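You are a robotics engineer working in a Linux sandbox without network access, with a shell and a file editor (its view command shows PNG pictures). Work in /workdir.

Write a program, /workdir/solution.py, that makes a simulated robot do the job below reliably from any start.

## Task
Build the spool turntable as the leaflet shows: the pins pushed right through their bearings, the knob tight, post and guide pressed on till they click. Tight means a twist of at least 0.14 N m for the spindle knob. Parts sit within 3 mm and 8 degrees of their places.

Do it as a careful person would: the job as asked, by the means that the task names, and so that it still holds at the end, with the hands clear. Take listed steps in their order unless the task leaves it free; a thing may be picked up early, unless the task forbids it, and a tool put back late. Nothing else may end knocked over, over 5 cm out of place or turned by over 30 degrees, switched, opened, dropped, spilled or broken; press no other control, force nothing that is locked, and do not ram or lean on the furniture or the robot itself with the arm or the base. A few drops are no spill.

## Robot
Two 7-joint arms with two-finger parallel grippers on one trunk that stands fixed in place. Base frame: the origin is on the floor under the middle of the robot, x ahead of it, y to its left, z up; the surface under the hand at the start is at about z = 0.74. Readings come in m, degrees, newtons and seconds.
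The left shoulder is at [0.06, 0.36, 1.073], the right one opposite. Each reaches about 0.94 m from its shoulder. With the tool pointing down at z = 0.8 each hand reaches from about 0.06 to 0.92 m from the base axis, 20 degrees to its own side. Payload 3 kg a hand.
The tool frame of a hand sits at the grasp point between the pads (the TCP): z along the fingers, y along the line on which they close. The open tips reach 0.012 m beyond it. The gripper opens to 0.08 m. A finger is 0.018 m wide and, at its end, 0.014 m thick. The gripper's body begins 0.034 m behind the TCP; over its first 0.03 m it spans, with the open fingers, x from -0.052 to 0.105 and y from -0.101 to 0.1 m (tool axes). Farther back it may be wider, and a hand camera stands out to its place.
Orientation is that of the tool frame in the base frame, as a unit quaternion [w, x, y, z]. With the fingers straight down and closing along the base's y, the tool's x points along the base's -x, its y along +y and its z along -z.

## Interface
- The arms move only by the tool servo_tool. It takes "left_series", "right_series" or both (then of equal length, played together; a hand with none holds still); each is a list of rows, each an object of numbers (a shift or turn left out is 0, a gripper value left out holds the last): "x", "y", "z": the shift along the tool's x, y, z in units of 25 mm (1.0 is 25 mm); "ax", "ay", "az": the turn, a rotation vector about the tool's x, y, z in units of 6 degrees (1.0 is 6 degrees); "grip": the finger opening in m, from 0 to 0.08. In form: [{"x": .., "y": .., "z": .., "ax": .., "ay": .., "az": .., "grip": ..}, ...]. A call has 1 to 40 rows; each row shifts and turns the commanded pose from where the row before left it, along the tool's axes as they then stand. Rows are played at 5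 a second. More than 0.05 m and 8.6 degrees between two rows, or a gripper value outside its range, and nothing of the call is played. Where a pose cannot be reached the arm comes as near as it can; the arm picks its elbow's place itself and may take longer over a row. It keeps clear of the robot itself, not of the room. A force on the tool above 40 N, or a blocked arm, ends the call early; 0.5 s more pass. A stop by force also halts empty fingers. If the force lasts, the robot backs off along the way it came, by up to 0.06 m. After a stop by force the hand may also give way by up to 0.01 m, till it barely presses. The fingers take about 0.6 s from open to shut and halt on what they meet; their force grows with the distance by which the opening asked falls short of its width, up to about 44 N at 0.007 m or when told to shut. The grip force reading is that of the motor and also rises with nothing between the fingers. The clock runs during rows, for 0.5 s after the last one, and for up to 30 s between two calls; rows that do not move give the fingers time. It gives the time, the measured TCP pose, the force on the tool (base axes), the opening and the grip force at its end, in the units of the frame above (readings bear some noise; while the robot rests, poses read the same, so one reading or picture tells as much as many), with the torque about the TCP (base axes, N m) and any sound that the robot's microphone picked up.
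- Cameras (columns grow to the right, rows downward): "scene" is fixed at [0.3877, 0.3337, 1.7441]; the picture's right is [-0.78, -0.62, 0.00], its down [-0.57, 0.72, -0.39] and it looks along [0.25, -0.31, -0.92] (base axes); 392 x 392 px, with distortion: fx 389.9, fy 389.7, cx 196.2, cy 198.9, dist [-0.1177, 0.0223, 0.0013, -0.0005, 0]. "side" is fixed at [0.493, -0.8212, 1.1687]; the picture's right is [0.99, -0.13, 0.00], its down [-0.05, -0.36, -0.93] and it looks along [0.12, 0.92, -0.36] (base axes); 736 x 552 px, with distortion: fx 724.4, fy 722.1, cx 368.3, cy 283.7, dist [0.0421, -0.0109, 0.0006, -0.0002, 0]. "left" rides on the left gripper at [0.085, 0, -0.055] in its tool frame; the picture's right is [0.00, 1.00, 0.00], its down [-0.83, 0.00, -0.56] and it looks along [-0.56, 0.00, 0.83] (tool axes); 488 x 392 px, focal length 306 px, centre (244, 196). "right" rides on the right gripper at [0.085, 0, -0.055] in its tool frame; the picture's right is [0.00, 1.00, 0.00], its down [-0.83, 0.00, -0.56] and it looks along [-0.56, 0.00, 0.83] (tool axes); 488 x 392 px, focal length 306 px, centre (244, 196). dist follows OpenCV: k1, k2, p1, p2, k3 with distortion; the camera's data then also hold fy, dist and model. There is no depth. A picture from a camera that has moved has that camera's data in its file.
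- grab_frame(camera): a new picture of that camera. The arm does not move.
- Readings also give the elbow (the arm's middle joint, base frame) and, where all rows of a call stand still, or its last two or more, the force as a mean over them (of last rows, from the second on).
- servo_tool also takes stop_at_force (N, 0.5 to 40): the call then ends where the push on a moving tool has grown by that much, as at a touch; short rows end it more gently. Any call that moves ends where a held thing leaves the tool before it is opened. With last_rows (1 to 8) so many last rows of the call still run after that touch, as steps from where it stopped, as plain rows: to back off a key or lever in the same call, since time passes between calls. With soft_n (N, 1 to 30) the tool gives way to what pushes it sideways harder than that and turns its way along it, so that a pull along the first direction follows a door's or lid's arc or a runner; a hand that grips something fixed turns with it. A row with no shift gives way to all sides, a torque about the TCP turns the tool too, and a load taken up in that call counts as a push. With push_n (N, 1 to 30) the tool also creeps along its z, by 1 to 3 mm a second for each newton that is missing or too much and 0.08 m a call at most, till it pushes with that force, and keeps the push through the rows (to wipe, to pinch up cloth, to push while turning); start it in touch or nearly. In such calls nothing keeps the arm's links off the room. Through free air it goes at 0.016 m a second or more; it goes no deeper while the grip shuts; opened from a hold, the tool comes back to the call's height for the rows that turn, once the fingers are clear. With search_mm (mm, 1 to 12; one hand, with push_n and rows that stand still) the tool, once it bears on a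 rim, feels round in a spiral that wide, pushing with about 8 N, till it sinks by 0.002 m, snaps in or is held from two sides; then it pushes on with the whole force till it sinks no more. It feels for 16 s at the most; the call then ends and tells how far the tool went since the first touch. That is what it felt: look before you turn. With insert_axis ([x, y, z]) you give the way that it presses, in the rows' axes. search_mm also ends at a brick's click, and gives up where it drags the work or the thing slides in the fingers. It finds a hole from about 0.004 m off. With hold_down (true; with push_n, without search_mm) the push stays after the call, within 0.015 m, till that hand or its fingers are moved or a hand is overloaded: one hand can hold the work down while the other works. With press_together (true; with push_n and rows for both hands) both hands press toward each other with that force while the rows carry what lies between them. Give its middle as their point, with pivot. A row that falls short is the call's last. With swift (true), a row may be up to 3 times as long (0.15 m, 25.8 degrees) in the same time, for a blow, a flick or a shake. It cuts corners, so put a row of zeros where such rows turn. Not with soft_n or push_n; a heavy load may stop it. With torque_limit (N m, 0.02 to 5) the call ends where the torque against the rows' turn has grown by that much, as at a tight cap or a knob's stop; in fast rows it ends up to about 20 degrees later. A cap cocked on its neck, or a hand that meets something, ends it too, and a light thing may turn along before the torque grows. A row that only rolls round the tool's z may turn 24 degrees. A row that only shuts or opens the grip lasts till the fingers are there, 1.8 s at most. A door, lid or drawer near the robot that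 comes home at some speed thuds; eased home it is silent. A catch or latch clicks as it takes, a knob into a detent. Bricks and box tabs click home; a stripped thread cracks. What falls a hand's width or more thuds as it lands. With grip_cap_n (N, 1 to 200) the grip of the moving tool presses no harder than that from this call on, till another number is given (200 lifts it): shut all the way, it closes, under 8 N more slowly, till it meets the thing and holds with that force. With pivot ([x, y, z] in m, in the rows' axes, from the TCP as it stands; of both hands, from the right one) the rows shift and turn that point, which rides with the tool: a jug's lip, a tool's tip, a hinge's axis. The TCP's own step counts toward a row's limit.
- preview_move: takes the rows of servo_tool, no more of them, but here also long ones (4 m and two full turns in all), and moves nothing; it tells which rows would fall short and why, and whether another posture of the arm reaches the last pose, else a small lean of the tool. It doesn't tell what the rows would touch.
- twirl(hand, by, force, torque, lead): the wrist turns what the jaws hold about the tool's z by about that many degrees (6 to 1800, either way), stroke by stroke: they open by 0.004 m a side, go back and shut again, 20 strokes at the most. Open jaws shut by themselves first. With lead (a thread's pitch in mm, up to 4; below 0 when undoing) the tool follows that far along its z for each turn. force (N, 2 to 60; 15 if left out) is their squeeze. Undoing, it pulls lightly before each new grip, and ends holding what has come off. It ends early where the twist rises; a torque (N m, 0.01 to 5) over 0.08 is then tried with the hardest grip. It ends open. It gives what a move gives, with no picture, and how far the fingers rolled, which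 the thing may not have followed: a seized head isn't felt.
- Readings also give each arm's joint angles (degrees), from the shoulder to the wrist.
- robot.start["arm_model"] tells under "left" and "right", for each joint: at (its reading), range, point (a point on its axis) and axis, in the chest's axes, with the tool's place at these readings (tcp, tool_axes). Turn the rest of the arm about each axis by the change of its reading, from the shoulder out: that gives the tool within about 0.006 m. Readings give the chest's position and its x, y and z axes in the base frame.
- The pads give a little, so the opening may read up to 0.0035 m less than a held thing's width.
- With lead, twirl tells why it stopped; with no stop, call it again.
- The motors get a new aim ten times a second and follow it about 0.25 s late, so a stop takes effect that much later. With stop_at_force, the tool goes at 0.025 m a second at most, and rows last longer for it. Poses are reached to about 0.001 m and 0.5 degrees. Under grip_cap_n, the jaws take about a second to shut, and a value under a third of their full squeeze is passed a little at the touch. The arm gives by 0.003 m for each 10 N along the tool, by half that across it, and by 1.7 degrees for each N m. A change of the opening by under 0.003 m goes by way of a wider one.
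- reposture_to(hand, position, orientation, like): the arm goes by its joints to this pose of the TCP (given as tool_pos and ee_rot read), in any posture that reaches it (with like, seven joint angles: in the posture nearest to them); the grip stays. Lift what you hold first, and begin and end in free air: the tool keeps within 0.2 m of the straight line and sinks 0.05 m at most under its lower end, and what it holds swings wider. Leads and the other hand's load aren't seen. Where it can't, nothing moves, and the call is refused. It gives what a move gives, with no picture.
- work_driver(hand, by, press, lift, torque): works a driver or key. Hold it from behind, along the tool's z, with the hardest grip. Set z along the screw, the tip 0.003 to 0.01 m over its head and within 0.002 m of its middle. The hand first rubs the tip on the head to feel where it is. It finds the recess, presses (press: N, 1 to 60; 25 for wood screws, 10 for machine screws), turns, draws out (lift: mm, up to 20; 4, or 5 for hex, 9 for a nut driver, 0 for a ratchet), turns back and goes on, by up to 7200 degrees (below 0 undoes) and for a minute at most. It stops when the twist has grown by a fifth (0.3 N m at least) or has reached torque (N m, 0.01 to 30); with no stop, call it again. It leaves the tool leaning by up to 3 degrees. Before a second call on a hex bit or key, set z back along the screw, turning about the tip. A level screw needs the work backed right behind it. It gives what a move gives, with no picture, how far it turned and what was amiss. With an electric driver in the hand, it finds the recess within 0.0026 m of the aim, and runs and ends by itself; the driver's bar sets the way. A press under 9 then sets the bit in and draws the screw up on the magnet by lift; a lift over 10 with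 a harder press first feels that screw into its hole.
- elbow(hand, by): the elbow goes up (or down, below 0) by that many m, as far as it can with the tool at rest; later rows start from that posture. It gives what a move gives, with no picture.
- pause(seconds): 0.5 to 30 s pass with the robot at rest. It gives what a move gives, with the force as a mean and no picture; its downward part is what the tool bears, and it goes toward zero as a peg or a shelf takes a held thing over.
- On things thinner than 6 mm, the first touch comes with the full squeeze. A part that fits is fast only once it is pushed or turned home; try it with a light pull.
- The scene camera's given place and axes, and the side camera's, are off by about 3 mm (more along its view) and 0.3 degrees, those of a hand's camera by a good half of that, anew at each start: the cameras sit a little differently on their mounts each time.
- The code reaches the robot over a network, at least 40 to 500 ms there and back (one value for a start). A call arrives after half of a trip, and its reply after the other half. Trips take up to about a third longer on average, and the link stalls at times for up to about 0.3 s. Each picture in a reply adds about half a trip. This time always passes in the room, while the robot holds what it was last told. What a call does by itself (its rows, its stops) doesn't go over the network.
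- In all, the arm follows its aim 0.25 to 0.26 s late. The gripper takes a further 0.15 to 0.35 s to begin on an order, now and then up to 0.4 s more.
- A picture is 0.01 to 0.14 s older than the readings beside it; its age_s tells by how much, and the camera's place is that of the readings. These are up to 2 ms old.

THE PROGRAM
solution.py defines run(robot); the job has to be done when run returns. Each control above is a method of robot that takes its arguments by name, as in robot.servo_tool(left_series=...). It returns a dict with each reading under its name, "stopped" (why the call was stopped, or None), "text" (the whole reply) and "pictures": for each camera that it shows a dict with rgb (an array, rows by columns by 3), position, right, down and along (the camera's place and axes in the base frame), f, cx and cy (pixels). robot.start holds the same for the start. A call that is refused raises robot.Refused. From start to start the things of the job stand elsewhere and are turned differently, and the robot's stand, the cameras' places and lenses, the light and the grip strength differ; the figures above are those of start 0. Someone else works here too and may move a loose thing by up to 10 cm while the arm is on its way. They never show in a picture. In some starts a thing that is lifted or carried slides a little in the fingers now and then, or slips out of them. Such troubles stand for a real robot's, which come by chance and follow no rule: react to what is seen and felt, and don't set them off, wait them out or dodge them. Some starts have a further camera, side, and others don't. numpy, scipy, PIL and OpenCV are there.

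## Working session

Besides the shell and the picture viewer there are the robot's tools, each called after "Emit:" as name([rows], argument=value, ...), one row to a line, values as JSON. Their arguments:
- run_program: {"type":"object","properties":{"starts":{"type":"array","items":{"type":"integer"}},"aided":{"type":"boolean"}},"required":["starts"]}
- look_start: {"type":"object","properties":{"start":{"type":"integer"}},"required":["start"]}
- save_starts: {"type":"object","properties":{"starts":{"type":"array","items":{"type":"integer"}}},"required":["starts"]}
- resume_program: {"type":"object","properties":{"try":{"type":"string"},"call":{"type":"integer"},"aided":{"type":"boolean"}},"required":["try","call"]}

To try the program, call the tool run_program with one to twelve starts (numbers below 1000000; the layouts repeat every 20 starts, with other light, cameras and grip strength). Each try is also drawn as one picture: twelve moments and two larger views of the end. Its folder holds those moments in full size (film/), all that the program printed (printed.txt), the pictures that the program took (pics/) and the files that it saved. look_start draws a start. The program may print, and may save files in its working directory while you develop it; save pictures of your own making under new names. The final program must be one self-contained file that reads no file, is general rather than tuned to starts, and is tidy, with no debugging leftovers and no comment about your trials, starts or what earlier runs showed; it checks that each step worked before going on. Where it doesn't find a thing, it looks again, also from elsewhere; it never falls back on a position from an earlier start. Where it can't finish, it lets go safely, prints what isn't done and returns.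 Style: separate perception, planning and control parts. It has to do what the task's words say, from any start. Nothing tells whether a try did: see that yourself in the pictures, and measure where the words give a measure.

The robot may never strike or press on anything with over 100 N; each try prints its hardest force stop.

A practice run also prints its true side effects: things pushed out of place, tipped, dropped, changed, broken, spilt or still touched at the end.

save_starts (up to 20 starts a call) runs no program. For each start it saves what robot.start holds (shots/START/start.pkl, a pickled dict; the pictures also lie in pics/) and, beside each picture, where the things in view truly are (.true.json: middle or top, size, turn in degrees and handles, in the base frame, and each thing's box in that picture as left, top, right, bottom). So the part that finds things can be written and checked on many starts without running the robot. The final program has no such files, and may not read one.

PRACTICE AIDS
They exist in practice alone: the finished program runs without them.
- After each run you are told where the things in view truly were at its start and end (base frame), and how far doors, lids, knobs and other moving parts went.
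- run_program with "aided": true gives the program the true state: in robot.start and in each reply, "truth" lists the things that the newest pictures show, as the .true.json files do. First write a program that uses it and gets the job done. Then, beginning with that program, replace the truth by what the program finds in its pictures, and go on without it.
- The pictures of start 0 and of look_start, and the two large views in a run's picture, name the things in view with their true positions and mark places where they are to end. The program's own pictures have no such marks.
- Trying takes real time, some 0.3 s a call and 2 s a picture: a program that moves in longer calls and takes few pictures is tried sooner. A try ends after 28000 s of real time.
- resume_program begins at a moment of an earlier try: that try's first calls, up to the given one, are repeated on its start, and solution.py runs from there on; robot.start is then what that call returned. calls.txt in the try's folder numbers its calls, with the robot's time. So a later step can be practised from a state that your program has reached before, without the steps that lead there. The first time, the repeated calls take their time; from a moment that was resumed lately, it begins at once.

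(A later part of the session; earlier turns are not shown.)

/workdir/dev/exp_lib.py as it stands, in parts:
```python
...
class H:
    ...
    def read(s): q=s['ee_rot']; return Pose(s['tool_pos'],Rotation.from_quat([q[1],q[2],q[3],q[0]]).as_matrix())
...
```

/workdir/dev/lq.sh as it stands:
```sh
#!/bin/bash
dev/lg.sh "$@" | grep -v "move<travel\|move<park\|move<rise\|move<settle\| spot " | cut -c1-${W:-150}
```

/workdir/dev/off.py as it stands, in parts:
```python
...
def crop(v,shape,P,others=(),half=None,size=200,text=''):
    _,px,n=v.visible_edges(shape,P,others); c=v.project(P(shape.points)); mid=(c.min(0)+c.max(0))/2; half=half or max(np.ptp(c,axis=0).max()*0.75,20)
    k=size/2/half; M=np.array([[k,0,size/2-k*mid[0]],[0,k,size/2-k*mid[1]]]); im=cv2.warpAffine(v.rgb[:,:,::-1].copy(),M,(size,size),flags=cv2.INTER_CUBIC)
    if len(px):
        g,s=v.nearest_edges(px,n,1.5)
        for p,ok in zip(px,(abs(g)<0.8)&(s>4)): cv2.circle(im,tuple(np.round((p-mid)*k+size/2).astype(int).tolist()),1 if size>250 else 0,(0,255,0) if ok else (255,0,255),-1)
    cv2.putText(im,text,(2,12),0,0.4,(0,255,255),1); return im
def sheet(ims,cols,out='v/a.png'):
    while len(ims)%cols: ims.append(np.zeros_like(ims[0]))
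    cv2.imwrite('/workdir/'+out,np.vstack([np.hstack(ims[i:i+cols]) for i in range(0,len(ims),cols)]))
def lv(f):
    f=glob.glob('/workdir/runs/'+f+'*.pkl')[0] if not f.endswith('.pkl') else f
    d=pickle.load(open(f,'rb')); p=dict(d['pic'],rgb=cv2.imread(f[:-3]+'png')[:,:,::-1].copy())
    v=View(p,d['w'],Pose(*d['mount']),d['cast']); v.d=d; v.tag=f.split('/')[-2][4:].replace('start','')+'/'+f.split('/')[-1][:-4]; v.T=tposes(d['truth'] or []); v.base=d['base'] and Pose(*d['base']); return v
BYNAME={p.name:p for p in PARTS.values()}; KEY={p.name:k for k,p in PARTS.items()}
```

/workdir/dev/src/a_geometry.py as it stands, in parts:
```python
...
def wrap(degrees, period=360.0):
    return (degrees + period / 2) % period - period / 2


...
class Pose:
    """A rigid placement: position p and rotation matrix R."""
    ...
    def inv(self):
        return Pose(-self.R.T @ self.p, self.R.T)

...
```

```bash
cd /workdir; cat dev/src/b_shapes.py dev/src/c_camera.py dev/debug.py dev/off.py dev/lg.sh
```

```text
# ======================================================================================
# The kit and the gripper (mm). A part's frame lies on the floor under it, with z up.
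# ======================================================================================

FORK_ANGLES = (60, 180, 300)
FORK_RADIUS = 52.1
AXLE_HEIGHT = 22.0
DISC_TOP = 7.7
SOCKET_RADIUS = 122.05
SPINDLE_TOP = 64.6


def base_solids():
    solids = [Tube(77.9, 0, DISC_TOP, rims=(1,)),
              Wire((77, -15.85, DISC_TOP), (131, -15.85, DISC_TOP)),
              Wire((77, 15.85, DISC_TOP), (131, 15.85, DISC_TOP)),
              Wire((138, -10, DISC_TOP), (138, 10, DISC_TOP)),
              Tube(10.85, DISC_TOP, 20.8, 5.2, through=(SOCKET_RADIUS, 0, 0)),
              Tube(8.85, DISC_TOP, 30.4), Tube(3.8, 30.4, 63.7)]
    fork = []
    for side in (-1, 1):
        low, high = sorted((FORK_RADIUS + side * 4.1, FORK_RADIUS + side * 10.37))
        fork += [Tube(7.35, low, high, 4.8, through=(0, 0, AXLE_HEIGHT), axis=X),
                 Box((low, high), (-6.35, 6.35), (DISC_TOP, 17)),
                 Box((FORK_RADIUS - 4, FORK_RADIUS + 4), (side * 10, side * 12.45),
                     (DISC_TOP, 15.4))]
    return solids + [solid for angle in FORK_ANGLES for solid in placed(fork, at(yaw=angle))]


def around(solids, step):
    return [solid for angle in range(0, 360, step) for solid in placed(solids, at(yaw=angle))]


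@dataclass(frozen=True)
class Colour:
    hue: float
    spread: float
    palest: float
    richest: float = 1.0


CREAM, GREY = Colour(42, 15, 0.09, 0.4), Colour(0, 180, 0.0, 0.2)
RED, ORANGE, YELLOW = Colour(-2, 13, 0.3), Colour(22, 9, 0.4), Colour(44, 9, 0.45)
GREEN, TEAL = Colour(131, 20, 0.25), Colour(188, 15, 0.3)


@dataclass(frozen=True, eq=False)
class Part:
    """A kind of part, as it stands or lies: how it looks and how it is taken."""
    name: str
    shape: Shape
    colour: Colour
    period: float           # it looks the same after so many degrees about z; 0 if round
    grip_point: tuple       # where the TCP goes
    width: float            # what the jaws read when they hold it
    grip_step: float = 15   # degrees between the ways round that the jaws can take it
    grip_phase: float = 0
    coloured: float = 0.6   # the least share of its outline that shows its colour


BEARING_SOLIDS = [Tube(10.85, -3.5, 3.5, 4.25), Tube(9.3, -3.5, 3.5, 5.7)]
BASE = Part("base", Shape(base_solids()), CREAM, 360, (0, 0, 67.5), 7.5, coloured=0.4)
ROLLER = Part("upright bearing", Shape(placed(BEARING_SOLIDS, Pose(11 * MM * Z, turn(X, 90)))),
              RED, 180, (0, 0, 22), 6.8, 180, coloured=0.04)
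FAR_ROLLER = replace(ROLLER, colour=GREY, coloured=0.3)
BEARING = Part("flat bearing", Shape(placed(BEARING_SOLIDS, at(z=3.5))),
               RED, 0, (0, 0, 13), 21.5, coloured=0.08)
PIN = Part("pin", Shape([Box((-6.65, 6.65), (-6.65, 6.65), (0.35, 13.65)),
                         Tube(3.8, 6.65, 27, through=(0, 0, 7), axis=X)]),
           YELLOW, 360, (-3, 0, 14.5), 13.3, 180)
PLATTER = Part("platter", Shape([Tube(80, 0, 4.8, 43, rims=(1,)), Tube(17.9, 4.8, 13, 5.5, rims=()),
                                 Tube(17.9, 13, 20, 12.3, rims=(1,))]
                                + around([Box((17, 43), (-4, 4), (4, 4.8))], 60)),
               TEAL, 60, (0, 0, 21), 35.4, 60, 30)
COLLAR = Part("collar", Shape([Tube(25.5, 0.3, 13.7, 18.8)]), ORANGE, 0, (0, 0, 15), 50.4)
KNOB = Part("knob", Shape([Tube(13.1, 0, 12.9, 4.15)]
                          + around([Box((12.6, 14.8), (-2.7, 2.7), (0, 12.9))], 45)),
            GREEN, 45, (0, 0, 15.5), 28.8, 45, 22.5)
POST = Part("post", Shape([Tube(7.5, 13.3, 49.8), Tube(5, 49.8, 61.8), Tube(5, 1.2, 13.3)]),
            GREY, 0, (0, 0, 44), 14.1)
GUIDE = Part("guide", Shape([Tube(9.4, 0.2, 16.6),
                             Tube(8.85, -3.85, 3.85, 4.6, through=(0, 0, 23.3), axis=X)]),
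             RED, 180, (0, 0, 30), 7.5, 180, 90)


def pad_edges(opening):
    """The straight edges of the finger pads that a hand's camera sees, in the tool frame."""
    wires = []
    for side in (-1, 1):
        def y(outward):
            return side * (opening / MM / 2 + outward)
        wires += [Wire((8.83, y(0.5), 9.1), (8.83, y(5), 9.1)),
                  Wire((8.83, y(5), 9.1), (8.83, y(9.4), 9.1)),
                  Wire((8.83, y(9.4), 9.1), (8.83, y(9.4), -5.8)),
                  Wire((8.83, y(14.3), 9.1), (8.83, y(14.3), -5.8)),
                  Wire((-8.83, y(0), -5.83), (-8.83, y(8), -5.83)),
                  Wire((-8.83, y(0.1), -5.8), (-8.83, y(0.1), 0))]
    return wires


def finger_shape(opening):
    """The fingers as solids that hide what lies behind them, in the tool frame."""
    half, solids = opening / MM / 2, []
    for side in (-1, 1):
        solids.append(Box((-8.8, 8.8), (side * half, side * (half + 14.3)), (-6, 9.3)))
        solids.append(Box((-5.5, 5.5), (side * half, side * (half + 14.3)), (9, 12)))
        for step in range(4):
            solids.append(Box((-9.3 - step / 2, 9.3 + step / 2),
                              (side * (half + 7.5 + 2.3 * step), side * (half + 17.5 + 3 * step)),
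                              (-6 - 4.5 * step, -10.5 - 4.5 * step)))
    return Shape(solids)


# ======================================================================================
# Perception: cameras and edge fitting
# ======================================================================================

LOOK = unit(np.array([-0.085, 0, 0.125]))
NOMINAL_MOUNT = Pose((0.085, 0, -0.055), np.array([Y, np.cross(LOOK, Y), LOOK]).T)
DIRECTIONS = 8


def stated_camera(picture):
    axes = np.array([picture["right"], picture["down"], picture["along"]], float).T
    return Pose(picture["position"], Rotation.from_matrix(axes).as_matrix())


def weakest_way(merits, normals):
    """The mean merit of edge points, weighted toward the direction in which it is lowest."""
    angles = np.arange(DIRECTIONS) * np.pi / DIRECTIONS
    facing = (np.c_[np.cos(angles), np.sin(angles)] @ normals.T) ** 4 + 1e-6
    return np.tensordot(facing / facing.sum(1, keepdims=True), merits, 1).min(0)


class View:
    """One picture from a hand's camera, with the pose of the tool when it was taken."""

    def __init__(self, picture, opening, mount=NOMINAL_MOUNT, cast=1.0):
        self.rgb = np.asarray(picture["rgb"])
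        self.focal = float(picture["f"])
        self.centre = np.array([picture["cx"], picture["cy"]]) - 0.5
        self.size = np.array(self.rgb.shape[1::-1])
        self.tool = stated_camera(picture) @ NOMINAL_MOUNT.inv()
        self.opening, self.fingers, self.held = opening, finger_shape(opening), []
        self.recalibrate(mount, cast)

    def recalibrate(self, mount, cast):
        self.mount = mount
        self.smooth = cv2.GaussianBlur((self.rgb / cast).astype(np.float32), (0, 0), 0.6)

    @property
    def camera(self):
        return self.tool @ self.mount

    def project(self, points):
        local = self.camera.inv()(points)
        return local[..., :2] / np.maximum(local[..., 2:], 1e-3) * self.focal + self.centre

    def rays(self, pixels):
        flat = (np.asarray(pixels) - self.centre) / self.focal
        return flat @ self.camera.R[:, :2].T + self.camera.z

    def on_level(self, pixels, height):
        """The points at that height which show at the pixels."""
        eye, rays = self.camera.p, self.rays(pixels)
        return eye + rays * (height - eye[2]) / np.minimum(rays[..., 2:], -1e-3)

    def hsv(self):
        return cv2.cvtColor(self.smooth, cv2.COLOR_RGB2HSV)

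    def mask(self, colour):
        hue, richness, light = np.moveaxis(self.hsv, 2, 0)
        return ((np.abs(wrap(hue - colour.hue)) <= colour.spread) & (light > 12)
                & (richness >= colour.palest) & (richness <= colour.richest))

    def covered(self, pixels, shape, pose, grow=0.0):
        """Which of the pixels a body covers."""
        back, eye = pose.inv(), self.camera.p
        return shape.hides(back(eye + self.rays(pixels)), back(eye), grow)

    def shows(self, points, others=()):
        """Which points are in the picture and behind neither the fingers nor other bodies."""
        pixels, eye = self.project(points), self.camera.p
        seen = (pixels > 4).all(1) & (pixels < self.size - 5).all(1)
        for shape, pose, grow in [(self.fingers, self.tool, 0.3 * MM)] + [
                (shape, pose, -SKIN) for shape, pose in [*others, *self.held]]:
            back = pose.inv()
            seen[seen] = ~shape.hides(back(points[seen]), back(eye), grow)
        return seen

    def visible_edges(self, shape, pose, others=()):
        """Edge points of a body that the picture shows: place, pixel and the edge's normal."""
        eye = pose.inv()(self.camera.p)
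        points, tangents = shape.edges(eye)
        keep = ~shape.hides(points, eye)
        keep[keep] = self.shows(pose(points[keep]), others)
        places = pose(points[keep])
        pixels = self.project(places)
        along = unit(self.project(pose(points[keep] + 1e-4 * tangents[keep])) - pixels)
        return places, pixels, np.c_[-along[:, 1], along[:, 0]]

    def nearest_edges(self, pixels, normals, reach):
        """How far along each normal the picture has an edge (pixels), and how strong it is."""
        steps = np.arange(-reach - 1.5, reach + 1.51, 0.5)
        across = pixels[:, None] + steps[None, :, None] * normals[:, None]
        along = np.c_[-normals[:, 1], normals[:, 0]][:, None]
        profile = 0
        for offset in (-0.8, 0, 0.8):
            grid = (across + offset * along).astype(np.float32)
            profile = profile + cv2.remap(self.smooth, grid[..., 0], grid[..., 1],
                                          cv2.INTER_CUBIC, borderMode=cv2.BORDER_REPLICATE) / 3
        slope = np.linalg.norm(profile[:, 2:] - profile[:, :-2], axis=2)
        before, middle, after, steps = slope[:, :-2], slope[:, 1:-1], slope[:, 2:], steps[2:-2]
        merit = ((middle >= after) & (middle > before)) * np.sqrt(middle) * np.exp(
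            -0.5 * (steps / (0.7 * reach)) ** 2)
        best = np.arange(len(pixels)), merit.argmax(1)
        a, b, c = before[best], middle[best], after[best]
        found = merit[best] > 0
        offset = steps[best[1]] + 0.25 * (a - c) / np.minimum(a - 2 * b + c, -1e-6)
        return np.where(found, offset, 0), b * found

    def edge_maps(self):
        """For each direction, how clearly every pixel lies on an edge across it (0 to 1)."""
        dx = cv2.Sobel(self.smooth, -1, 1, 0, scale=0.125)
        dy = cv2.Sobel(self.smooth, -1, 0, 1, scale=0.125)
        whole = np.sqrt((dx ** 2 + dy ** 2).sum(2)) + 1e-3
        maps = []
        for a in np.arange(DIRECTIONS) * np.pi / DIRECTIONS:
            slope = np.linalg.norm(np.cos(a) * dx + np.sin(a) * dy, axis=2)
            maps.append((slope / whole) ** 4 * slope ** 2 / (slope ** 2 + 8.0 ** 2))
        return np.array(maps, np.float32)

    def edge_merit(self, pixels, normals, reach):
        """For each edge point and each shift within reach, how clearly it lies on a like edge."""
        span = np.arange(-reach, reach + 1)
        which = np.round(np.arctan2(normals[:, 1], normals[:, 0]) / np.pi * DIRECTIONS)
        cells = np.round(pixels).astype(int)
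        columns = np.clip(cells[:, 0, None] + span, 0, self.size[0] - 1)
        rows = np.clip(cells[:, 1, None] + span, 0, self.size[1] - 1)
        return self.edge_maps[which.astype(int)[:, None, None] % DIRECTIONS,
                              rows[:, :, None], columns[:, None, :]]

    def best_shift(self, pixels, normals, reach):
        """The shift in the picture that lays edge points on edges best, and how well."""
        merit = weakest_way(self.edge_merit(pixels, normals, reach), normals)
        row, column = np.unravel_index(merit.argmax(), merit.shape)
        return np.array([column, row], float) - reach, float(merit.max())


def leeway(x, y, z, roll, pitch, yaw, axes=np.eye(3)):
    """Weights that let a fit stray by about so many mm and degrees along the given axes."""
    spread = np.maximum(np.r_[np.array([x, y, z]) * MM, np.radians([roll, pitch, yaw])], 1e-7)
    frame = np.kron(np.eye(2), axes)
    return frame @ np.diag(spread ** -2) @ frame.T


def fit_pose(shape, start, views, weights, reaches=(4, 3, 2, 1.5, 1.5), others=()):
    """Move a body till its edges lie on those of the pictures.

    Gives the pose and the share of the visible edge points that found an edge.
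    """
    pose, support = start, 0.0
    for reach in reaches:
        rows, gaps, strengths = [], [], []
        for view in views:
            places, pixels, normals = view.visible_edges(shape, pose, others)
            if len(places) < 8:
                continue
            gap, strength = view.nearest_edges(pixels, normals, reach)
            local = view.camera.inv()(places)
            pull = np.c_[normals, -(normals * local[:, :2]).sum(1) / local[:, 2]]
            pull = (pull * view.focal / local[:, 2:]) @ view.camera.R.T
            rows.append(np.c_[pull, np.cross(places - pose.p, pull)])
            gaps.append(gap)
            strengths.append(strength)
        if not rows:
            return pose, 0.0
        rows, gaps, strengths = np.vstack(rows), np.concatenate(gaps), np.concatenate(strengths)
        home = np.r_[start.p - pose.p, rotvec(start.R @ pose.R.T)]
        step = np.zeros(6)
        for _ in range(6):
            trust = np.clip((strengths - 2) / 15, 0, 1) / (
                1 + ((gaps - rows @ step) / (0.25 * reach)) ** 2)
            step = np.linalg.solve(rows.T @ (rows * trust[:, None]) + weights,
                                   rows.T @ (trust * gaps) + weights @ home)
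        pose = pose.nudged(step)
        support = float(np.mean((np.abs(gaps - rows @ step) < 0.8) & (strengths > 4)))
    return pose, support


def colour_cast(view):
    """The camera's tint, from the pale things in its picture."""
    pixels = view.smooth.reshape(-1, 3)
    light = pixels.mean(1)
    pale = (light > np.median(light)) & (np.ptp(pixels, axis=1) < 0.3 * light)
    return np.median(pixels[pale] / light[pale, None], axis=0) if pale.any() else np.ones(3)


def find_mount(views):
    """Where the camera really sits on its gripper, from where its pictures show the pads."""
    lens = Pose(NOMINAL_MOUNT.p)
    pads = Shape(placed(pad_edges(views[0].opening), lens.inv()))
    own = [copy.copy(view) for view in views]
    for view in own:
        view.tool, view.mount, view.fingers = Pose(), NOMINAL_MOUNT, pads
    starts = []
    for view in own:
        tries = []
        for depth in np.arange(-8, 8.1, 1.0) * MM:
            pose = lens.shifted(depth * unit(-lens.p))
            _, pixels, normals = view.visible_edges(pads, pose)
            shift, merit = view.best_shift(pixels, normals, 28)
            tries.append((merit, pose.shifted(NOMINAL_MOUNT.R[:, :2] @ shift * 0.093 / view.focal)))
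        starts.append(max(tries, key=lambda t: t[0])[1])
    weights = leeway(3, 3, 3, 0.1, 0.1, 0.2, NOMINAL_MOUNT.R)
    pose, support = max((fit_pose(pads, start, own, weights, (3, 2, 1.5, 1.5)) for start in starts),
                        key=lambda fit: fit[1])
    return lens @ pose.inv() @ NOMINAL_MOUNT, support


# ---- DEV ONLY ----
import pickle,sys,time,traceback
np.set_printoptions(suppress=True,linewidth=200,precision=1)
_S=dict(n=0,calls=0,log=None,truth=None,t=0,job=None)
def log(*a):
    _S['log']=_S['log'] or open('log.txt','w'); print(f"{_S['calls']}",*a,file=_S['log'],flush=True)
def fp(P): return f"{P.p/MM}|{P.yaw:.0f}"
def _caller():
    f=sys._getframe(2); ns=[]
    while f and len(ns)<3:
        if f.f_code.co_name not in('w','<listcomp>','<dictcomp>','<genexpr>','look_from'): ns.append(f.f_code.co_name)
        f=f.f_back
    return ns
def _wrap(owner,name,after=None,before=None):
    g=globals(); old=getattr(owner,name) if owner else g[name]
    def w(*a,**k):
        c=_caller()
        if before: before(c,*a,**k)
        r=old(*a,**k)
        if after: after(c,r,*a,**k)
        return r
    setattr(owner,name,w) if owner else g.__setitem__(name,w)
class _Robot:
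    def __init__(s,r): s.r=r; s.start=r.start; s.Refused=r.Refused
    def __getattr__(s,n):
        def f(**k):
            _S['calls']+=1; r=getattr(s.r,n)(**k)
            if n=='grab_frame': _S['pic']=r['pictures'][k['camera']]; _S['truth']=r.get('truth')
            return r
        return f
def _pr(P): return None if P is None else (P.p,P.R)
def _look(c,v,h):
    _S['n']+=1; b=_S['job'].bench; f=f"{_S['calls']:03d}_{c[0]}"; v.tag=f
    cv2.imwrite(f+'.png',v.rgb[:,:,::-1])
    pickle.dump(dict(pic={k:x for k,x in _S['pic'].items() if k!='rgb'},mount=_pr(h.mount),cast=h.cast,w=h.width,truth=_S['truth'],hand=h.name,base=_pr(b.base),done=len(b.done),load=h.load and (h.load.part.name,_pr(h.load.grip))),open(f+'.pkl','wb'))
_wrap(Hand,'look',_look)
def _play(c,r,h,rows,**k):
    x=[l[:200] for l in h.reply['text'].split('\n') if not l.startswith(('left_','right_','chest','time_s','left joints','right joints','stops so far')) and 'as much as was asked' not in l]
    log(' ','.' if not(k or x) else '>',h.name[0],'<'.join(c[:2]),len(rows),k or '','STOP' if r else '',fp(h.pose),'F',np.array(h.reading('wrist_force')),'Tz',h.reading('torque')[2],'w',round(h.width/MM,1),'t',round(h.reply['time_s']),x or '')
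_wrap(Hand,'play',_play)
_wrap(Hand,'settle',lambda c,r,h,g:log('  settle err',(h.pose.p-g.p)/MM))
_wrap(Bench,'spot',lambda c,r,b,v,p,*a:c[0]!='take_stock' and log('  spot',p.name,v.tag,[f'{fp(s.pose)} {s.score:.2f}' for s in r[:5]]))
_wrap(Bench,'take_stock',lambda c,r,b,*a:[log('  leads',k,*[(P.p[:2]/MM).round() for P in v]) for k,v in b.leads.items()])
_wrap(None,'refine',lambda c,r,*a:log('  refine',a[0].name,fp(r.pose),round(r.score,2)))
_wrap(None,'find_mount',lambda c,r,*a:log('  mount',(r[0].p-NOMINAL_MOUNT.p)/MM,round(r[1],2)))
_wrap(None,'find_leaflet',lambda c,r,*a:log('  leaflet',r and (r.origin/MM,r.normal*100,r.ends/MM)))
_wrap(None,'fit_held',lambda c,r,v,p,g:log('  held',p.name,r.pose.p/MM,'d',(r.pose.p-g.p)/MM,np.degrees(rotvec(r.pose.R@g.R.T)),round(r.score,2)))
_wrap(None,'fit_pose',lambda c,r,s,P,*a,**k:c[0] in('take','track_base','confirm','seated') and log('  '+c[0],fp(r[0]),'d',(r[0].p-P.p)/MM,round(wrap(r[0].yaw-P.yaw),1),round(r[1],2)))
def _state(c,j,step):
    b=j.bench; log('STEP',step.name); lf=b.planner.leaflet
    pickle.dump(dict(calls=_S['calls'],hands=[(_pr(h.mount),h.cast,h.bias,_pr(h.aim)) for h in b.hands],leaflet=lf and lf.__dict__,base=_pr(b.base),done=len(b.done),leads={k:[_pr(P) for P in v] for k,v in b.leads.items()}),open(f'state{len(b.done)}.pk','wb'))
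_wrap(Job,'install',before=_state)
_print=print
def _setback(s,*a): Exception.__init__(s,*a); log('SETBACK',*a); _S['setbacks']=_S.get('setbacks',0)+1; assert _S['setbacks']<=MAX_SETBACKS,'dev: too many setbacks'
Setback.__init__=_setback
def _restore(b):
    s=pickle.load(open(RESUME,'rb')); _S['calls']=s['calls']
    for h,(m,c,bi,a) in zip(b.hands,s['hands']): h.mount,h.cast,h.bias,h.aim=Pose(*m),c,bi,Pose(*a)
    if s['leaflet']: b.planner.leaflet=Leaflet.__new__(Leaflet); b.planner.leaflet.__dict__=s['leaflet']
    b.base=Pose(*s['base']); b.leads={k:[Pose(*P) for P in v] for k,v in s['leads'].items()}; b.rounds=1
    for st in STEPS[:s['done']]: b.add(st)
def run(robot):
    if RESUME: Bench.get_bearings=_restore
    _S['job']=j=Job(_Robot(robot))
    try: j.run()
    except AssertionError: print('dev stop')
    except Exception: log(traceback.format_exc()); print(traceback.format_exc()[-400:])
    log('END done',len(j.bench.done))
import glob,os,pickle,time,sys
for _f in sorted(glob.glob('/workdir/dev/src/*.py')): exec(compile(open(_f).read(),_f,'exec'))
np.set_printoptions(suppress=True,linewidth=200,precision=2)
def tposes(truth):
    T={}
    for t in truth:
        n=t['name'].split()[-1]
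        if 'yaw' not in t: continue
        c=np.array(t['centre']); Rz=turn(Z,t['yaw']); foot=np.r_[c[:2],t['foot_top_z'][0]]
        if n=='base': P=Pose(foot-Rz@[.030,0,0],Rz)
        elif n=='pin': P=Pose(c+Rz@[.0105,0,-.007],Rz@turn(Z,180))
        elif n=='bearing': n='roller' if t['tilt']>45 else 'bearing'; P=Pose(c-[0,0,.011 if n=='roller' else .0035],Rz)
        elif n=='knob': P=Pose(foot,turn(Z,t['yaw']+9))
        else: P=Pose(foot,Rz)
        T.setdefault(n,[]).append(P)
    return T
PARTS=dict(base=BASE,roller=ROLLER,bearing=BEARING,pin=PIN,platter=PLATTER,collar=COLLAR,knob=KNOB,post=POST,guide=GUIDE)
def views016(d):
    fs=sorted(glob.glob(d+'/*.pkl')); out={}; T={}
    for i,f in enumerate(fs):
        p,mp,mR,w,tr=pickle.load(open(f,'rb')); n=f.split('/')[-1][4:-4]
        if n in('sl0','sr0'):
            cast=colour_cast(View(p,w)); _,mp,mR,_,_=pickle.load(open(fs[i+2],'rb'))
        for t in tr: T[(t['name'],tuple(t['centre']))]=t
        out[n]=View(p,w,Pose(mp,mR),cast)
    return out,tposes(T.values())
def crop(v,shape,P,others=(),half=None,size=200,text=''):
    _,px,n=v.visible_edges(shape,P,others); c=v.project(P(shape.points)); mid=(c.min(0)+c.max(0))/2; half=half or max(np.ptp(c,axis=0).max()*0.75,20)
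    k=size/2/half; M=np.array([[k,0,size/2-k*mid[0]],[0,k,size/2-k*mid[1]]]); im=cv2.warpAffine(v.rgb[:,:,::-1].copy(),M,(size,size),flags=cv2.INTER_CUBIC)
    if len(px):
        g,s=v.nearest_edges(px,n,1.5)
        for p,ok in zip(px,(abs(g)<0.8)&(s>4)): cv2.circle(im,tuple(np.round((p-mid)*k+size/2).astype(int).tolist()),1 if size>250 else 0,(0,255,0) if ok else (255,0,255),-1)
    cv2.putText(im,text,(2,12),0,0.4,(0,255,255),1); return im
def sheet(ims,cols,out='v/a.png'):
    while len(ims)%cols: ims.append(np.zeros_like(ims[0]))
    cv2.imwrite('/workdir/'+out,np.vstack([np.hstack(ims[i:i+cols]) for i in range(0,len(ims),cols)]))
def lv(f):
    f=glob.glob('/workdir/runs/'+f+'*.pkl')[0] if not f.endswith('.pkl') else f
    d=pickle.load(open(f,'rb')); p=dict(d['pic'],rgb=cv2.imread(f[:-3]+'png')[:,:,::-1].copy())
    v=View(p,d['w'],Pose(*d['mount']),d['cast']); v.d=d; v.tag=f.split('/')[-2][4:].replace('start','')+'/'+f.split('/')[-1][:-4]; v.T=tposes(d['truth'] or []); v.base=d['base'] and Pose(*d['base']); return v
BYNAME={p.name:p for p in PARTS.values()}; KEY={p.name:k for k,p in PARTS.items()}
#!/bin/bash
# lg.sh RUN [from to] : compact log between call numbers
awk -v a=${2:-0} -v b=${3:-99999} '($1+0>=a && $1+0<=b) || $1+0==0' runs/$1/log.txt | sed -E 's/  +/ /g; s/\[ /[/g; s/ \]/]/g; s/ Tz [-0-9.]+//; s/\{.stop_at_force.: ([0-9.]+)\}/f\1/; s/ t [0-9]+//' | cut -c1-${W:-210}
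```

```bash
cd /workdir; for s in 1 5 4 6 8 11 9; do echo "== $s"; grep "STEP\|SETBACK" runs/019_start$s/log.txt | cut -c1-140; done
```

```text
== 1
26 STEP bearing 1 in its fork
50 STEP bearing 2 in its fork
74 STEP bearing 3 in its fork
99 STEP pin 1 through its bearing
142 STEP pin 2 through its bearing
168 SETBACK the pin did not go through
183 SETBACK the pin did not go through
202 SETBACK the pin did not go through
219 SETBACK the pin did not go through
238 SETBACK the pin did not go through
253 SETBACK the pin did not go through
== 5
26 STEP bearing 1 in its fork
50 STEP bearing 2 in its fork
78 STEP bearing 3 in its fork
112 STEP pin 1 through its bearing
145 STEP pin 2 through its bearing
170 SETBACK the pin did not go through
183 SETBACK the pin did not go through
198 SETBACK the pin did not go through
213 SETBACK the pin did not go through
227 SETBACK the pin did not go through
240 SETBACK the pin did not go through
== 4
26 STEP bearing 1 in its fork
54 STEP bearing 2 in its fork
92 STEP bearing 3 in its fork
171 STEP pin 1 through its bearing
205 SETBACK the part does not show in its place
221 SETBACK the hand met something on the way down
228 SETBACK the hand met something on the way down
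235 SETBACK the hand met something on the way down
242 SETBACK the hand met something on the way down
249 SETBACK the hand met something on the way down
== 6
26 STEP bearing 1 in its fork
52 STEP bearing 2 in its fork
92 STEP bearing 3 in its fork
162 STEP pin 1 through its bearing
194 STEP pin 2 through its bearing
226 STEP pin 3 through its bearing
258 STEP platter on the spindle
282 SETBACK the part does not go down
297 STEP bearing in the hub
327 STEP collar over the hub
340 SETBACK the hand met something on the way down
354 SETBACK the jaws did not close on the collar
382 STEP knob tight on the spindle
464 STEP post clicked into its socket
490 STEP guide clicked onto the post
== 8
26 STEP bearing 1 in its fork
54 STEP bearing 2 in its fork
80 STEP bearing 3 in its fork
115 STEP pin 1 through its bearing
149 STEP pin 2 through its bearing
183 STEP pin 3 through its bearing
217 STEP platter on the spindle
246 STEP bearing in the hub
253 SETBACK the flat bearing is no longer where it was seen
288 STEP collar over the hub
317 STEP knob tight on the spindle
398 STEP post clicked into its socket
431 STEP guide clicked onto the post
== 11
26 STEP bearing 1 in its fork
53 STEP bearing 2 in its fork
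83 STEP bearing 3 in its fork
170 STEP pin 1 through its bearing
202 SETBACK the pin did not go through
226 STEP pin 2 through its bearing
263 STEP pin 3 through its bearing
298 STEP platter on the spindle
311 SETBACK stopped in row 8 (left hand): the held thing left the tool; the commanded pose is now the measured one
340 STEP bearing in the hub
373 STEP collar over the hub
403 STEP knob tight on the spindle
486 STEP post clicked into its socket
521 STEP guide clicked onto the post
== 9
26 STEP bearing 1 in its fork
61 STEP bearing 2 in its fork
89 STEP bearing 3 in its fork
122 STEP pin 1 through its bearing
166 STEP pin 2 through its bearing
199 STEP pin 3 through its bearing
230 SETBACK the pin did not go through
259 STEP platter on the spindle
266 SETBACK the platter is no longer where it was seen
295 STEP bearing in the hub
325 STEP collar over the hub
352 STEP knob tight on the spindle
435 STEP post clicked into its socket
466 STEP guide clicked onto the post
```

```bash
cd /workdir; dev/lq.sh 019_start1 142 205; echo; dev/lq.sh 019_start5 145 185
```

```text
142 track_base [539.7 -13.4 740.]|-88 d [-0.2 0.5 -0.2] 0.1 0.8
142 confirm [601. -45.8 755.]|152 d [-0.2 0.1 -0.] -0.5 1.0
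142 STEP pin 2 through its bearing
146 refine pin [454.8 294.8 746.1]|0 0.61
148 take [454.8 294.4 746.1]|0 d [-0. -0.5 -0.] -0.0 0.72
149 > l probe<take 4 f3.0 [452.4 294.4 772.9]|0 F [0.3 0. 0.1] w 25.2 
152 settle err [0.7 0. -0.3]
153 > l probe<take 7 f3.0 [452.1 294.1 760.4]|0 F [-0.2 0.1 0.2] w 25.2 
154 . l set_opening<take 1 [451.9 294.2 760.5]|0 F [-0.5 -0.5 -0.2] w 13.1 
157 held pin [-2.7 0.3 14.4] d [0.3 0.3 0.1] [0. -0. -0.] 0.79
157 track_base [539.4 -13.5 739.8]|-88 d [-0.2 -0.1 -0.2] -0.0 0.81
159 > l probe<bring 5 f3.0 [535.4 87. 768.6]|-88 F [-0.2 0.1 -0.5] w 13.0 
160 held pin [-3. 0.3 14.4] d [-0.3 -0. -0.] [0. -0. -0.] 0.35
160 track_base [539.4 -13.5 739.8]|-88 d [0. 0. 0.1] -0.0 0.8
162 settle err [-0.2 -0.1 -0.1]
163 . l move<slide_in 1 [535.1 83.7 769.1]|-88 F [-0.7 0. 0.7] w 13.0 
164 . l move<slide_in 1 [535.7 80.7 769.1]|-88 F [-1.6 -0.3 0.] w 13.0 
165 > l probe<slide_in 5 f3.0 STOP [535.6 78.5 769.]|-88 F [-0.6 -0.1 1.1] w 13.0 
166 > l probe<slide_in 3 f3.0 [536.1 75.2 769.]|-88 F [0.3 1.8 0.8] w 13.0 
167 > l probe<slide_in 4 f3.0 [534.7 74.5 765.2]|-88 F [0.6 0.3 -0.2] w 13.0 
168 . l move<slide_in 5 [535.3 84.7 765.]|-88 F [-0.8 0.4 0.6] w 13.0 
168 SETBACK the pin did not go through
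169 . l regroup<install 3 [535.2 84.6 764.8]|-88 F [-0.4 0.6 0.3] w 13.0 
172 held pin [-3.4 0.3 14.4] d [-0.4 -0. 0.] [-0. 0. 0.] 0.31
172 track_base [539.6 -14.3 741.3]|-88 d [0.1 -0.8 1.5] 0.2 0.45
174 > l probe<bring 4 f3.0 [535.1 88. 771.1]|-88 F [0. 0.7 -0.1] w 13.0 
175 held pin [-2.9 -0.1 14.4] d [0.5 -0.3 0.] [-0. -0. 0.] 0.41
175 track_base [539.7 -18.9 739.8]|-88 d [0.1 -4.6 -1.5] -0.2 0.8
178 settle err [-0.4 0.5 -0.3]
179 . l move<slide_in 1 [535.2 79.1 768.8]|-88 F [-0.4 0.2 0.] w 13.0 
180 . l move<slide_in 1 [536.1 74.8 768.9]|-88 F [0.9 1. 0.9] w 13.0 
181 > l probe<slide_in 5 f3.0 [536.1 69.5 769.6]|-88 F [-1. 2.3 -0.2] w 13.0 
182 > l probe<slide_in 4 f3.0 [536. 69.6 765.3]|-88 F [0.2 0.1 0.1] w 13.0 
183 . l move<slide_in 6 [535.9 79.3 765.4]|-88 F [0.1 -0.2 -0.1] w 13.0 
183 SETBACK the pin did not go through
184 . l regroup<install 3 [535.9 79.3 765.7]|-88 F [0.1 -0.5 -0.6] w 13.0 
187 held pin [-2.9 -0. 14.4] d [-0. 0. 0.] [0. 0. 0.] 0.24
187 track_base [539.7 -18.2 742.]|-88 d [-0. 0.7 2.1] -0.2 0.42
191 held pin [-2.7 0. 14.4] d [0.2 0.1 0.] [0. 0. -0.] 0.14
191 track_base [540. -24.5 739.8]|-88 d [-0.2 -0.5 0.6] 0.0 0.8
193 > l probe<bring 4 f3.0 [535.4 75. 769.7]|-88 F [-0.3 0.3 -0.2] w 13.0 
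194 held pin [-2.3 -0. 14.4] d [0.3 -0. 0.] [-0. 0. -0.] 0.39
194 track_base [540. -24.5 739.8]|-88 d [0. 0. 0.] -0.0 0.78
197 settle err [0.6 -0.1 -0.8]
198 . l move<slide_in 1 [536.7 71.6 768.6]|-88 F [-0.3 0. -0.6] w 13.0 
199 . l move<slide_in 1 [536.7 69.1 769.2]|-88 F [0. 0.2 -0.7] w 13.0 
200 > l probe<slide_in 5 f3.0 [536.4 63.4 769.9]|-88 F [0. 2.4 0.] w 13.0 
201 > l probe<slide_in 4 f3.0 [536.3 62.8 765.2]|-88 F [-0.5 0.2 -0.4] w 13.0 
202 . l move<slide_in 5 [536.6 73. 765.4]|-88 F [-0.9 0.3 -0.6] w 13.0 
202 SETBACK the pin did not go through
203 . l regroup<install 3 [536.5 72.9 765.3]|-88 F [0. -0.1 0.8] w 13.0 

145 track_base [638.6 13.5 739.9]|168 d [0.2 0.2 -0.] -0.2 0.79
145 confirm [591.6 -38. 754.9]|48 d [-0.3 -0. -0.] 0.1 0.75
145 STEP pin 2 through its bearing
149 refine pin [556.3 343.1 746.1]|0 0.67
151 take [556.8 343.1 746.1]|0 d [0.5 -0. -0.] -0.0 0.68
152 > l probe<take 4 f3.0 [554.9 342.8 775.1]|-180 F [1.3 -0.6 0.1] w 25.0 
154 settle err [-0.2 0. 0.3]
155 > l probe<take 8 f3.0 [553.2 342.8 760.1]|-180 F [0.6 0.2 0.1] w 25.0 
156 . l set_opening<take 1 [553.2 342.8 760.1]|-180 F [-1.3 0.1 -0.2] w 13.1 
159 held pin [3.3 -0.1 13.9] d [-0.3 -0.1 -0.] [0. 0. -0.] 0.55
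159 track_base [638.6 14.1 739.5]|168 d [0. 0.5 -0.4] -0.1 0.75
161 > l probe<bring 5 f3.0 [736.9 -5.8 766.8]|-12 F [0.3 -0.3 0.5] w 13.1 
162 held pin [3.7 0. 13.9] d [0.4 0.1 0.] [-0. -0. -0.] 0.54
162 track_base [638.6 14.1 739.7]|168 d [0. 0. 0.2] -0.0 0.69
165 settle err [-0.1 0.2 -0.4]
166 . l move<slide_in 1 [734.7 -7.2 768.2]|-12 F [1.2 0.2 0.5] w 13.1 
167 . l move<slide_in 1 [731.7 -6.3 767.5]|-12 F [-0.8 0.1 0.] w 13.1 
168 > l probe<slide_in 6 f3.0 [726.3 -4.6 769.1]|-13 F [1.2 -0.2 0.3] w 13.1 
169 > l probe<slide_in 4 f3.0 [725.6 -4.6 764.7]|-13 F [0.8 0.1 -1.] w 13.1 
170 . l move<slide_in 6 [735.6 -6.6 765.]|-13 F [0.2 0.3 0.3] w 13.1 
170 SETBACK the pin did not go through
171 . l regroup<install 3 [735.6 -6.6 765.2]|-13 F [0.7 0.4 0.8] w 13.1 
174 held pin [3.7 -0.1 13.9] d [0.1 -0.1 -0.] [-0. -0. -0.] 0.4
174 track_base [633.7 15.1 742.8]|168 d [-4.9 1.1 3.1] -0.0 0.59
176 > l probe<bring 4 f3.0 [732.4 -6.3 771.5]|-13 F [-0.3 0.4 -0.6] w 13.1 
177 held pin [4.6 0. 13.9] d [0.9 0.1 0.] [-0. -0. -0.] 0.48
177 track_base [633.4 15.1 740.1]|168 d [-0.3 0. -2.7] 0.2 0.7
178 settle err [-0.1 -0.3 0.1]
179 . l move<slide_in 1 [730.4 -6.2 768.2]|-12 F [0.1 0.6 0.3] w 13.1 
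180 . l move<slide_in 1 [727.2 -5. 769.1]|-12 F [0.6 -0.2 1.7] w 13.1 
181 > l probe<slide_in 5 f3.0 [721.9 -4.3 769.]|-12 F [2.3 0.1 0.2] w 13.1 
182 > l probe<slide_in 4 f3.0 [721.7 -3.9 765.1]|-12 F [1. 0.1 -1.1] w 13.1 
183 . l move<slide_in 6 [731.8 -5.6 765.4]|-12 F [0.5 -0.8 -0.1] w 13.1 
183 SETBACK the pin did not go through
184 . l regroup<install 3 [731.7 -5.5 765.1]|-12 F [-0.6 0.1 0.7] w 13.1 
```

```bash
cd /workdir; cat dev/src/a_geometry.py; ls runs/019_start1/1[4-9]*.png runs/019_start5/1[4-9]*.png
```

```text
import copy
import functools
import itertools
from dataclasses import dataclass, replace

import cv2
import numpy as np
from scipy.spatial.transform import Rotation

MM = 0.001
X, Y, Z = np.eye(3)


# ======================================================================================
# Geometry
# ======================================================================================

def unit(v):
    return v / np.maximum(np.linalg.norm(v, axis=-1, keepdims=True), 1e-12)


def turn(axis, degrees):
    return Rotation.from_rotvec(np.radians(degrees) * np.asarray(axis, float)).as_matrix()


def rotvec(matrix):
    return Rotation.from_matrix(matrix).as_rotvec()


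def heading(v):
    return float(np.degrees(np.arctan2(v[1], v[0])))


def wrap(degrees, period=360.0):
    return (degrees + period / 2) % period - period / 2


def angle_between(a, b):
    return float(np.degrees(np.arccos(np.clip(unit(a) @ unit(b), -1, 1))))


def swing(a, b):
    """The smallest rotation that takes direction a to direction b."""
    axis = np.cross(a, b)
    if np.linalg.norm(axis) < 1e-9:
        axis = np.cross(a, X if abs(unit(a)[0]) < 0.9 else Y)
    return turn(unit(axis), angle_between(a, b))


class Pose:
    """A rigid placement: position p and rotation matrix R."""

    def __init__(self, p=(0, 0, 0), R=None):
        self.p = np.array(p, float)
        self.R = np.eye(3) if R is None else np.array(R, float)

    def __matmul__(self, other):
        return Pose(self.p + self.R @ other.p, self.R @ other.R)

    def __call__(self, points):
        return np.asarray(points, float) @ self.R.T + self.p

    def inv(self):
        return Pose(-self.R.T @ self.p, self.R.T)

    def shifted(self, offset):
        return Pose(self.p + offset, self.R)

    def raised(self, millimetres):
        return self.shifted(millimetres * MM * Z)

    def nudged(self, step):
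        """Shifted by step[:3] and turned in place by step[3:] (radians), in the outer axes."""
        return Pose(self.p + step[:3], Rotation.from_rotvec(step[3:]).as_matrix() @ self.R)

    def toward(self, other, share):
        return self.nudged(share * np.r_[other.p - self.p, rotvec(other.R @ self.R.T)])

    def gap(self, other):
        """Distance (m) and angle (degrees) to another pose."""
        return (float(np.linalg.norm(other.p - self.p)),
                float(np.degrees(np.linalg.norm(rotvec(self.R.T @ other.R)))))

    x = property(lambda self: self.R[:, 0])
    y = property(lambda self: self.R[:, 1])
    z = property(lambda self: self.R[:, 2])
    yaw = property(lambda self: wrap(heading(self.y) - 90))


def at(x=0.0, y=0.0, z=0.0, yaw=0.0):
    """An upright pose, given in mm and degrees."""
    return Pose(np.array([x, y, z]) * MM, turn(Z, yaw))


def slab(origin, direction, half):
    """Where rays enter and leave the layer from -half to half."""
    direction = np.where(np.abs(direction) < 1e-12, 1e-12, direction)
    a, b = (-half - origin) / direction, (half - origin) / direction
    return np.minimum(a, b), np.maximum(a, b)


def circle_span(origin, direction, radius):
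    """Where rays enter and leave an endless cylinder about z (an empty span if they miss)."""
    a = np.maximum((direction[:, :2] ** 2).sum(1), 1e-15)
    b = (origin[:, :2] * direction[:, :2]).sum(1)
    disc = b * b - a * ((origin[:, :2] ** 2).sum(1) - radius ** 2)
    root = np.sqrt(np.maximum(disc, 0))
    return np.where(disc > 0, (-b - root) / a, 1.0), np.where(disc > 0, (-b + root) / a, -1.0)


SKIN = 0.15 * MM


def sample_count(length):
    return int(np.clip(2.07 * np.sqrt(length / MM) + 0.17 * length / MM, 3, 140))


def line_samples(a, b):
    n = sample_count(np.linalg.norm(b - a))
    share = (np.arange(n)[:, None] + 1.0) / (n + 1)
    return a + share * (b - a), np.tile(unit(b - a), (n, 1))


class Tube:
    """A cylinder, maybe bored, from low to high along an axis through a point (all in mm)."""

    def __init__(self, radius, low, high, bore=0.0, through=(0, 0, 0), axis=Z, rims=(-1, 1)):
        self.radius, self.bore, self.half = radius * MM, bore * MM, (high - low) / 2 * MM
        self.pose = Pose((np.array(through, float) + axis * (low + high) / 2) * MM, swing(Z, axis))
        self.rims = rims

    def ring(self, radius, side, count):
        a = (np.arange(count) + 0.5) * 2 * np.pi / count
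        points = np.c_[radius * np.cos(a), radius * np.sin(a), np.full(count, side * self.half)]
        return points, np.c_[-np.sin(a), np.cos(a), np.zeros(count)]

    def edges(self, eye):
        found = [self.ring(r, side, sample_count(2 * np.pi * r) + 8)
                 for r in (self.radius, self.bore) if r for side in self.rims]
        reach = np.hypot(eye[0], eye[1])
        if self.half > 1.1 * MM and reach > self.radius:
            for side in (-1, 1):
                a = np.arctan2(eye[1], eye[0]) + side * np.arccos(self.radius / reach)
                flank = self.radius * np.array([np.cos(a), np.sin(a), 0])
                found.append(line_samples(flank - self.half * Z, flank + self.half * Z))
        return found

    def blocks(self, origin, direction, grow):
        near, far = slab(origin[:, 2], direction[:, 2], max(self.half + grow, 1e-6))
        a, b = circle_span(origin, direction, self.radius + grow)
        near, far = np.maximum(np.maximum(near, a), 0), np.minimum(np.minimum(far, b), 1)
        hit = near < far
        if self.bore > max(grow, 0):
            a, b = circle_span(origin, direction, self.bore - grow)
            hit &= ~((a <= near) & (far <= b))
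        return hit

    def hull(self):
        return np.vstack([self.ring(self.radius, side, 20)[0] for side in (-1, 1)])


class Box:
    """A block between the given bounds (mm)."""

    def __init__(self, xs, ys, zs):
        bounds = np.sort(np.array([xs, ys, zs], float)) * MM
        self.half = (bounds[:, 1] - bounds[:, 0]) / 2
        self.pose = Pose(bounds.mean(1))

    def edges(self, eye):
        return [line_samples(a, b) for a, b in itertools.combinations(self.hull(), 2)
                if np.count_nonzero(a != b) == 1]

    def blocks(self, origin, direction, grow):
        near, far = slab(origin, direction, self.half + grow)
        return np.maximum(near.max(1), 0) < np.minimum(far.min(1), 1)

    def hull(self):
        return np.array(list(itertools.product((-1, 1), repeat=3))) * self.half


class Wire:
    """A bare straight edge between two points (mm)."""

    def __init__(self, a, b):
        self.ends, self.pose = np.array([a, b], float) * MM, Pose()

    def edges(self, eye):
        return [line_samples(*self.ends)]

    def blocks(self, origin, direction, grow):
        return np.zeros(len(origin), bool)

    def hull(self):
        return self.ends


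def placed(solids, pose):
    """Copies of the solids, moved as a group."""
    copies = [copy.copy(solid) for solid in solids]
    for solid in copies:
        solid.pose = pose @ solid.pose
    return copies


class Shape:
    """A rigid body made of tubes and boxes."""

    def __init__(self, solids):
        self.solids = solids
        self.hulls = [s.pose(s.hull()) for s in solids]
        self.points = np.vstack(self.hulls)
        self.middle = (self.points.min(0) + self.points.max(0)) / 2

    def core(self):
        """The solids that look the same however the body is turned about z, if it has any."""
        solids = [s for s in self.solids if isinstance(s, Tube)
                  and s.pose.z[2] > 0.99 and np.hypot(*s.pose.p[:2]) < 0.1 * MM]
        return Shape(solids) if solids else None

    def edges(self, eye):
        """Points and tangents along all edges and outlines for an eye, in the body's frame."""
        points, tangents = [], []
        for solid in self.solids:
            for p, t in solid.edges(solid.pose.inv()(eye)):
                points.append(solid.pose(p))
                tangents.append(t @ solid.pose.R.T)
        return np.vstack(points), np.vstack(tangents)

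    def hides(self, points, eye, grow=-SKIN):
        hidden = np.zeros(len(points), bool)
        for solid in self.solids:
            back = solid.pose.inv()
            local = back(points)
            hidden |= solid.blocks(local, back(eye) - local, grow)
        return hidden
runs/019_start1/142_confirm.png
runs/019_start1/144_look.png
runs/019_start1/146_look.png
runs/019_start1/148_take.png
runs/019_start1/157_bring.png
runs/019_start1/160_bring.png
runs/019_start1/172_bring.png
runs/019_start1/175_bring.png
runs/019_start1/187_bring.png
runs/019_start1/189_locate_base.png
runs/019_start1/191_bring.png
runs/019_start1/194_bring.png
runs/019_start5/141_slide_in.png
runs/019_start5/145_confirm.png
runs/019_start5/147_look.png
runs/019_start5/149_look.png
runs/019_start5/151_take.png
runs/019_start5/159_bring.png
runs/019_start5/162_bring.png
runs/019_start5/174_bring.png
runs/019_start5/177_bring.png
runs/019_start5/187_bring.png
runs/019_start5/190_bring.png
```

```bash
cd /workdir; cat > /tmp/a.py <<'E'
exec(open('dev/off.py').read())
ims=[]
for f in ['019_start1/157','019_start1/160','019_start1/172','019_start1/194','019_start5/159','019_start5/162','019_start5/174','019_start5/190']:
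    v=lv(f); n,g=v.d['load']; P=v.tool@Pose(*g)
    ims.append(crop(v,BYNAME[n].shape,P,half=70,size=300,text=v.tag))
    for t in v.d['truth']:
        if 'pin' in t['name'] and np.linalg.norm(np.array(t['centre'])-v.tool.p)<.04: print(f,v.tool.inv()(np.array(t['centre']))*1000,t['tilt'],round(wrap(t['yaw']-v.tool.yaw),1), 'model',Pose(*g)(np.array([.0105,0,.007]))*1000)
sheet(ims,4)
E
python3 /tmp/a.py
```

```text
019_start1/157 [-14.38   1.59   8.14] 90 -175.2 model [-13.47  -0.     7.33]
019_start1/160 [-13.86   1.17  11.04] 88 178.8 model [-13.16   0.3    7.39]
019_start1/172 [-13.65   1.4   10.76] 88 -174.4 model [-13.45   0.28   7.38]
019_start1/194 [-13.25   0.91  12.73] 87 179.9 model [-13.19   0.02   7.42]
019_start5/159 [14.29  0.98 10.87] 87 -1.8 model [14.13  0.    6.92]
019_start5/162 [15.    0.99 11.58] 87 -1.8 model [13.81 -0.07  6.92]
019_start5/174 [13.92  1.49 11.13] 87 4.5 model [14.18  0.03  6.93]
019_start5/190 [14.12  1.39 10.86] 87 3.0 model [15.65  0.02  6.95]
```

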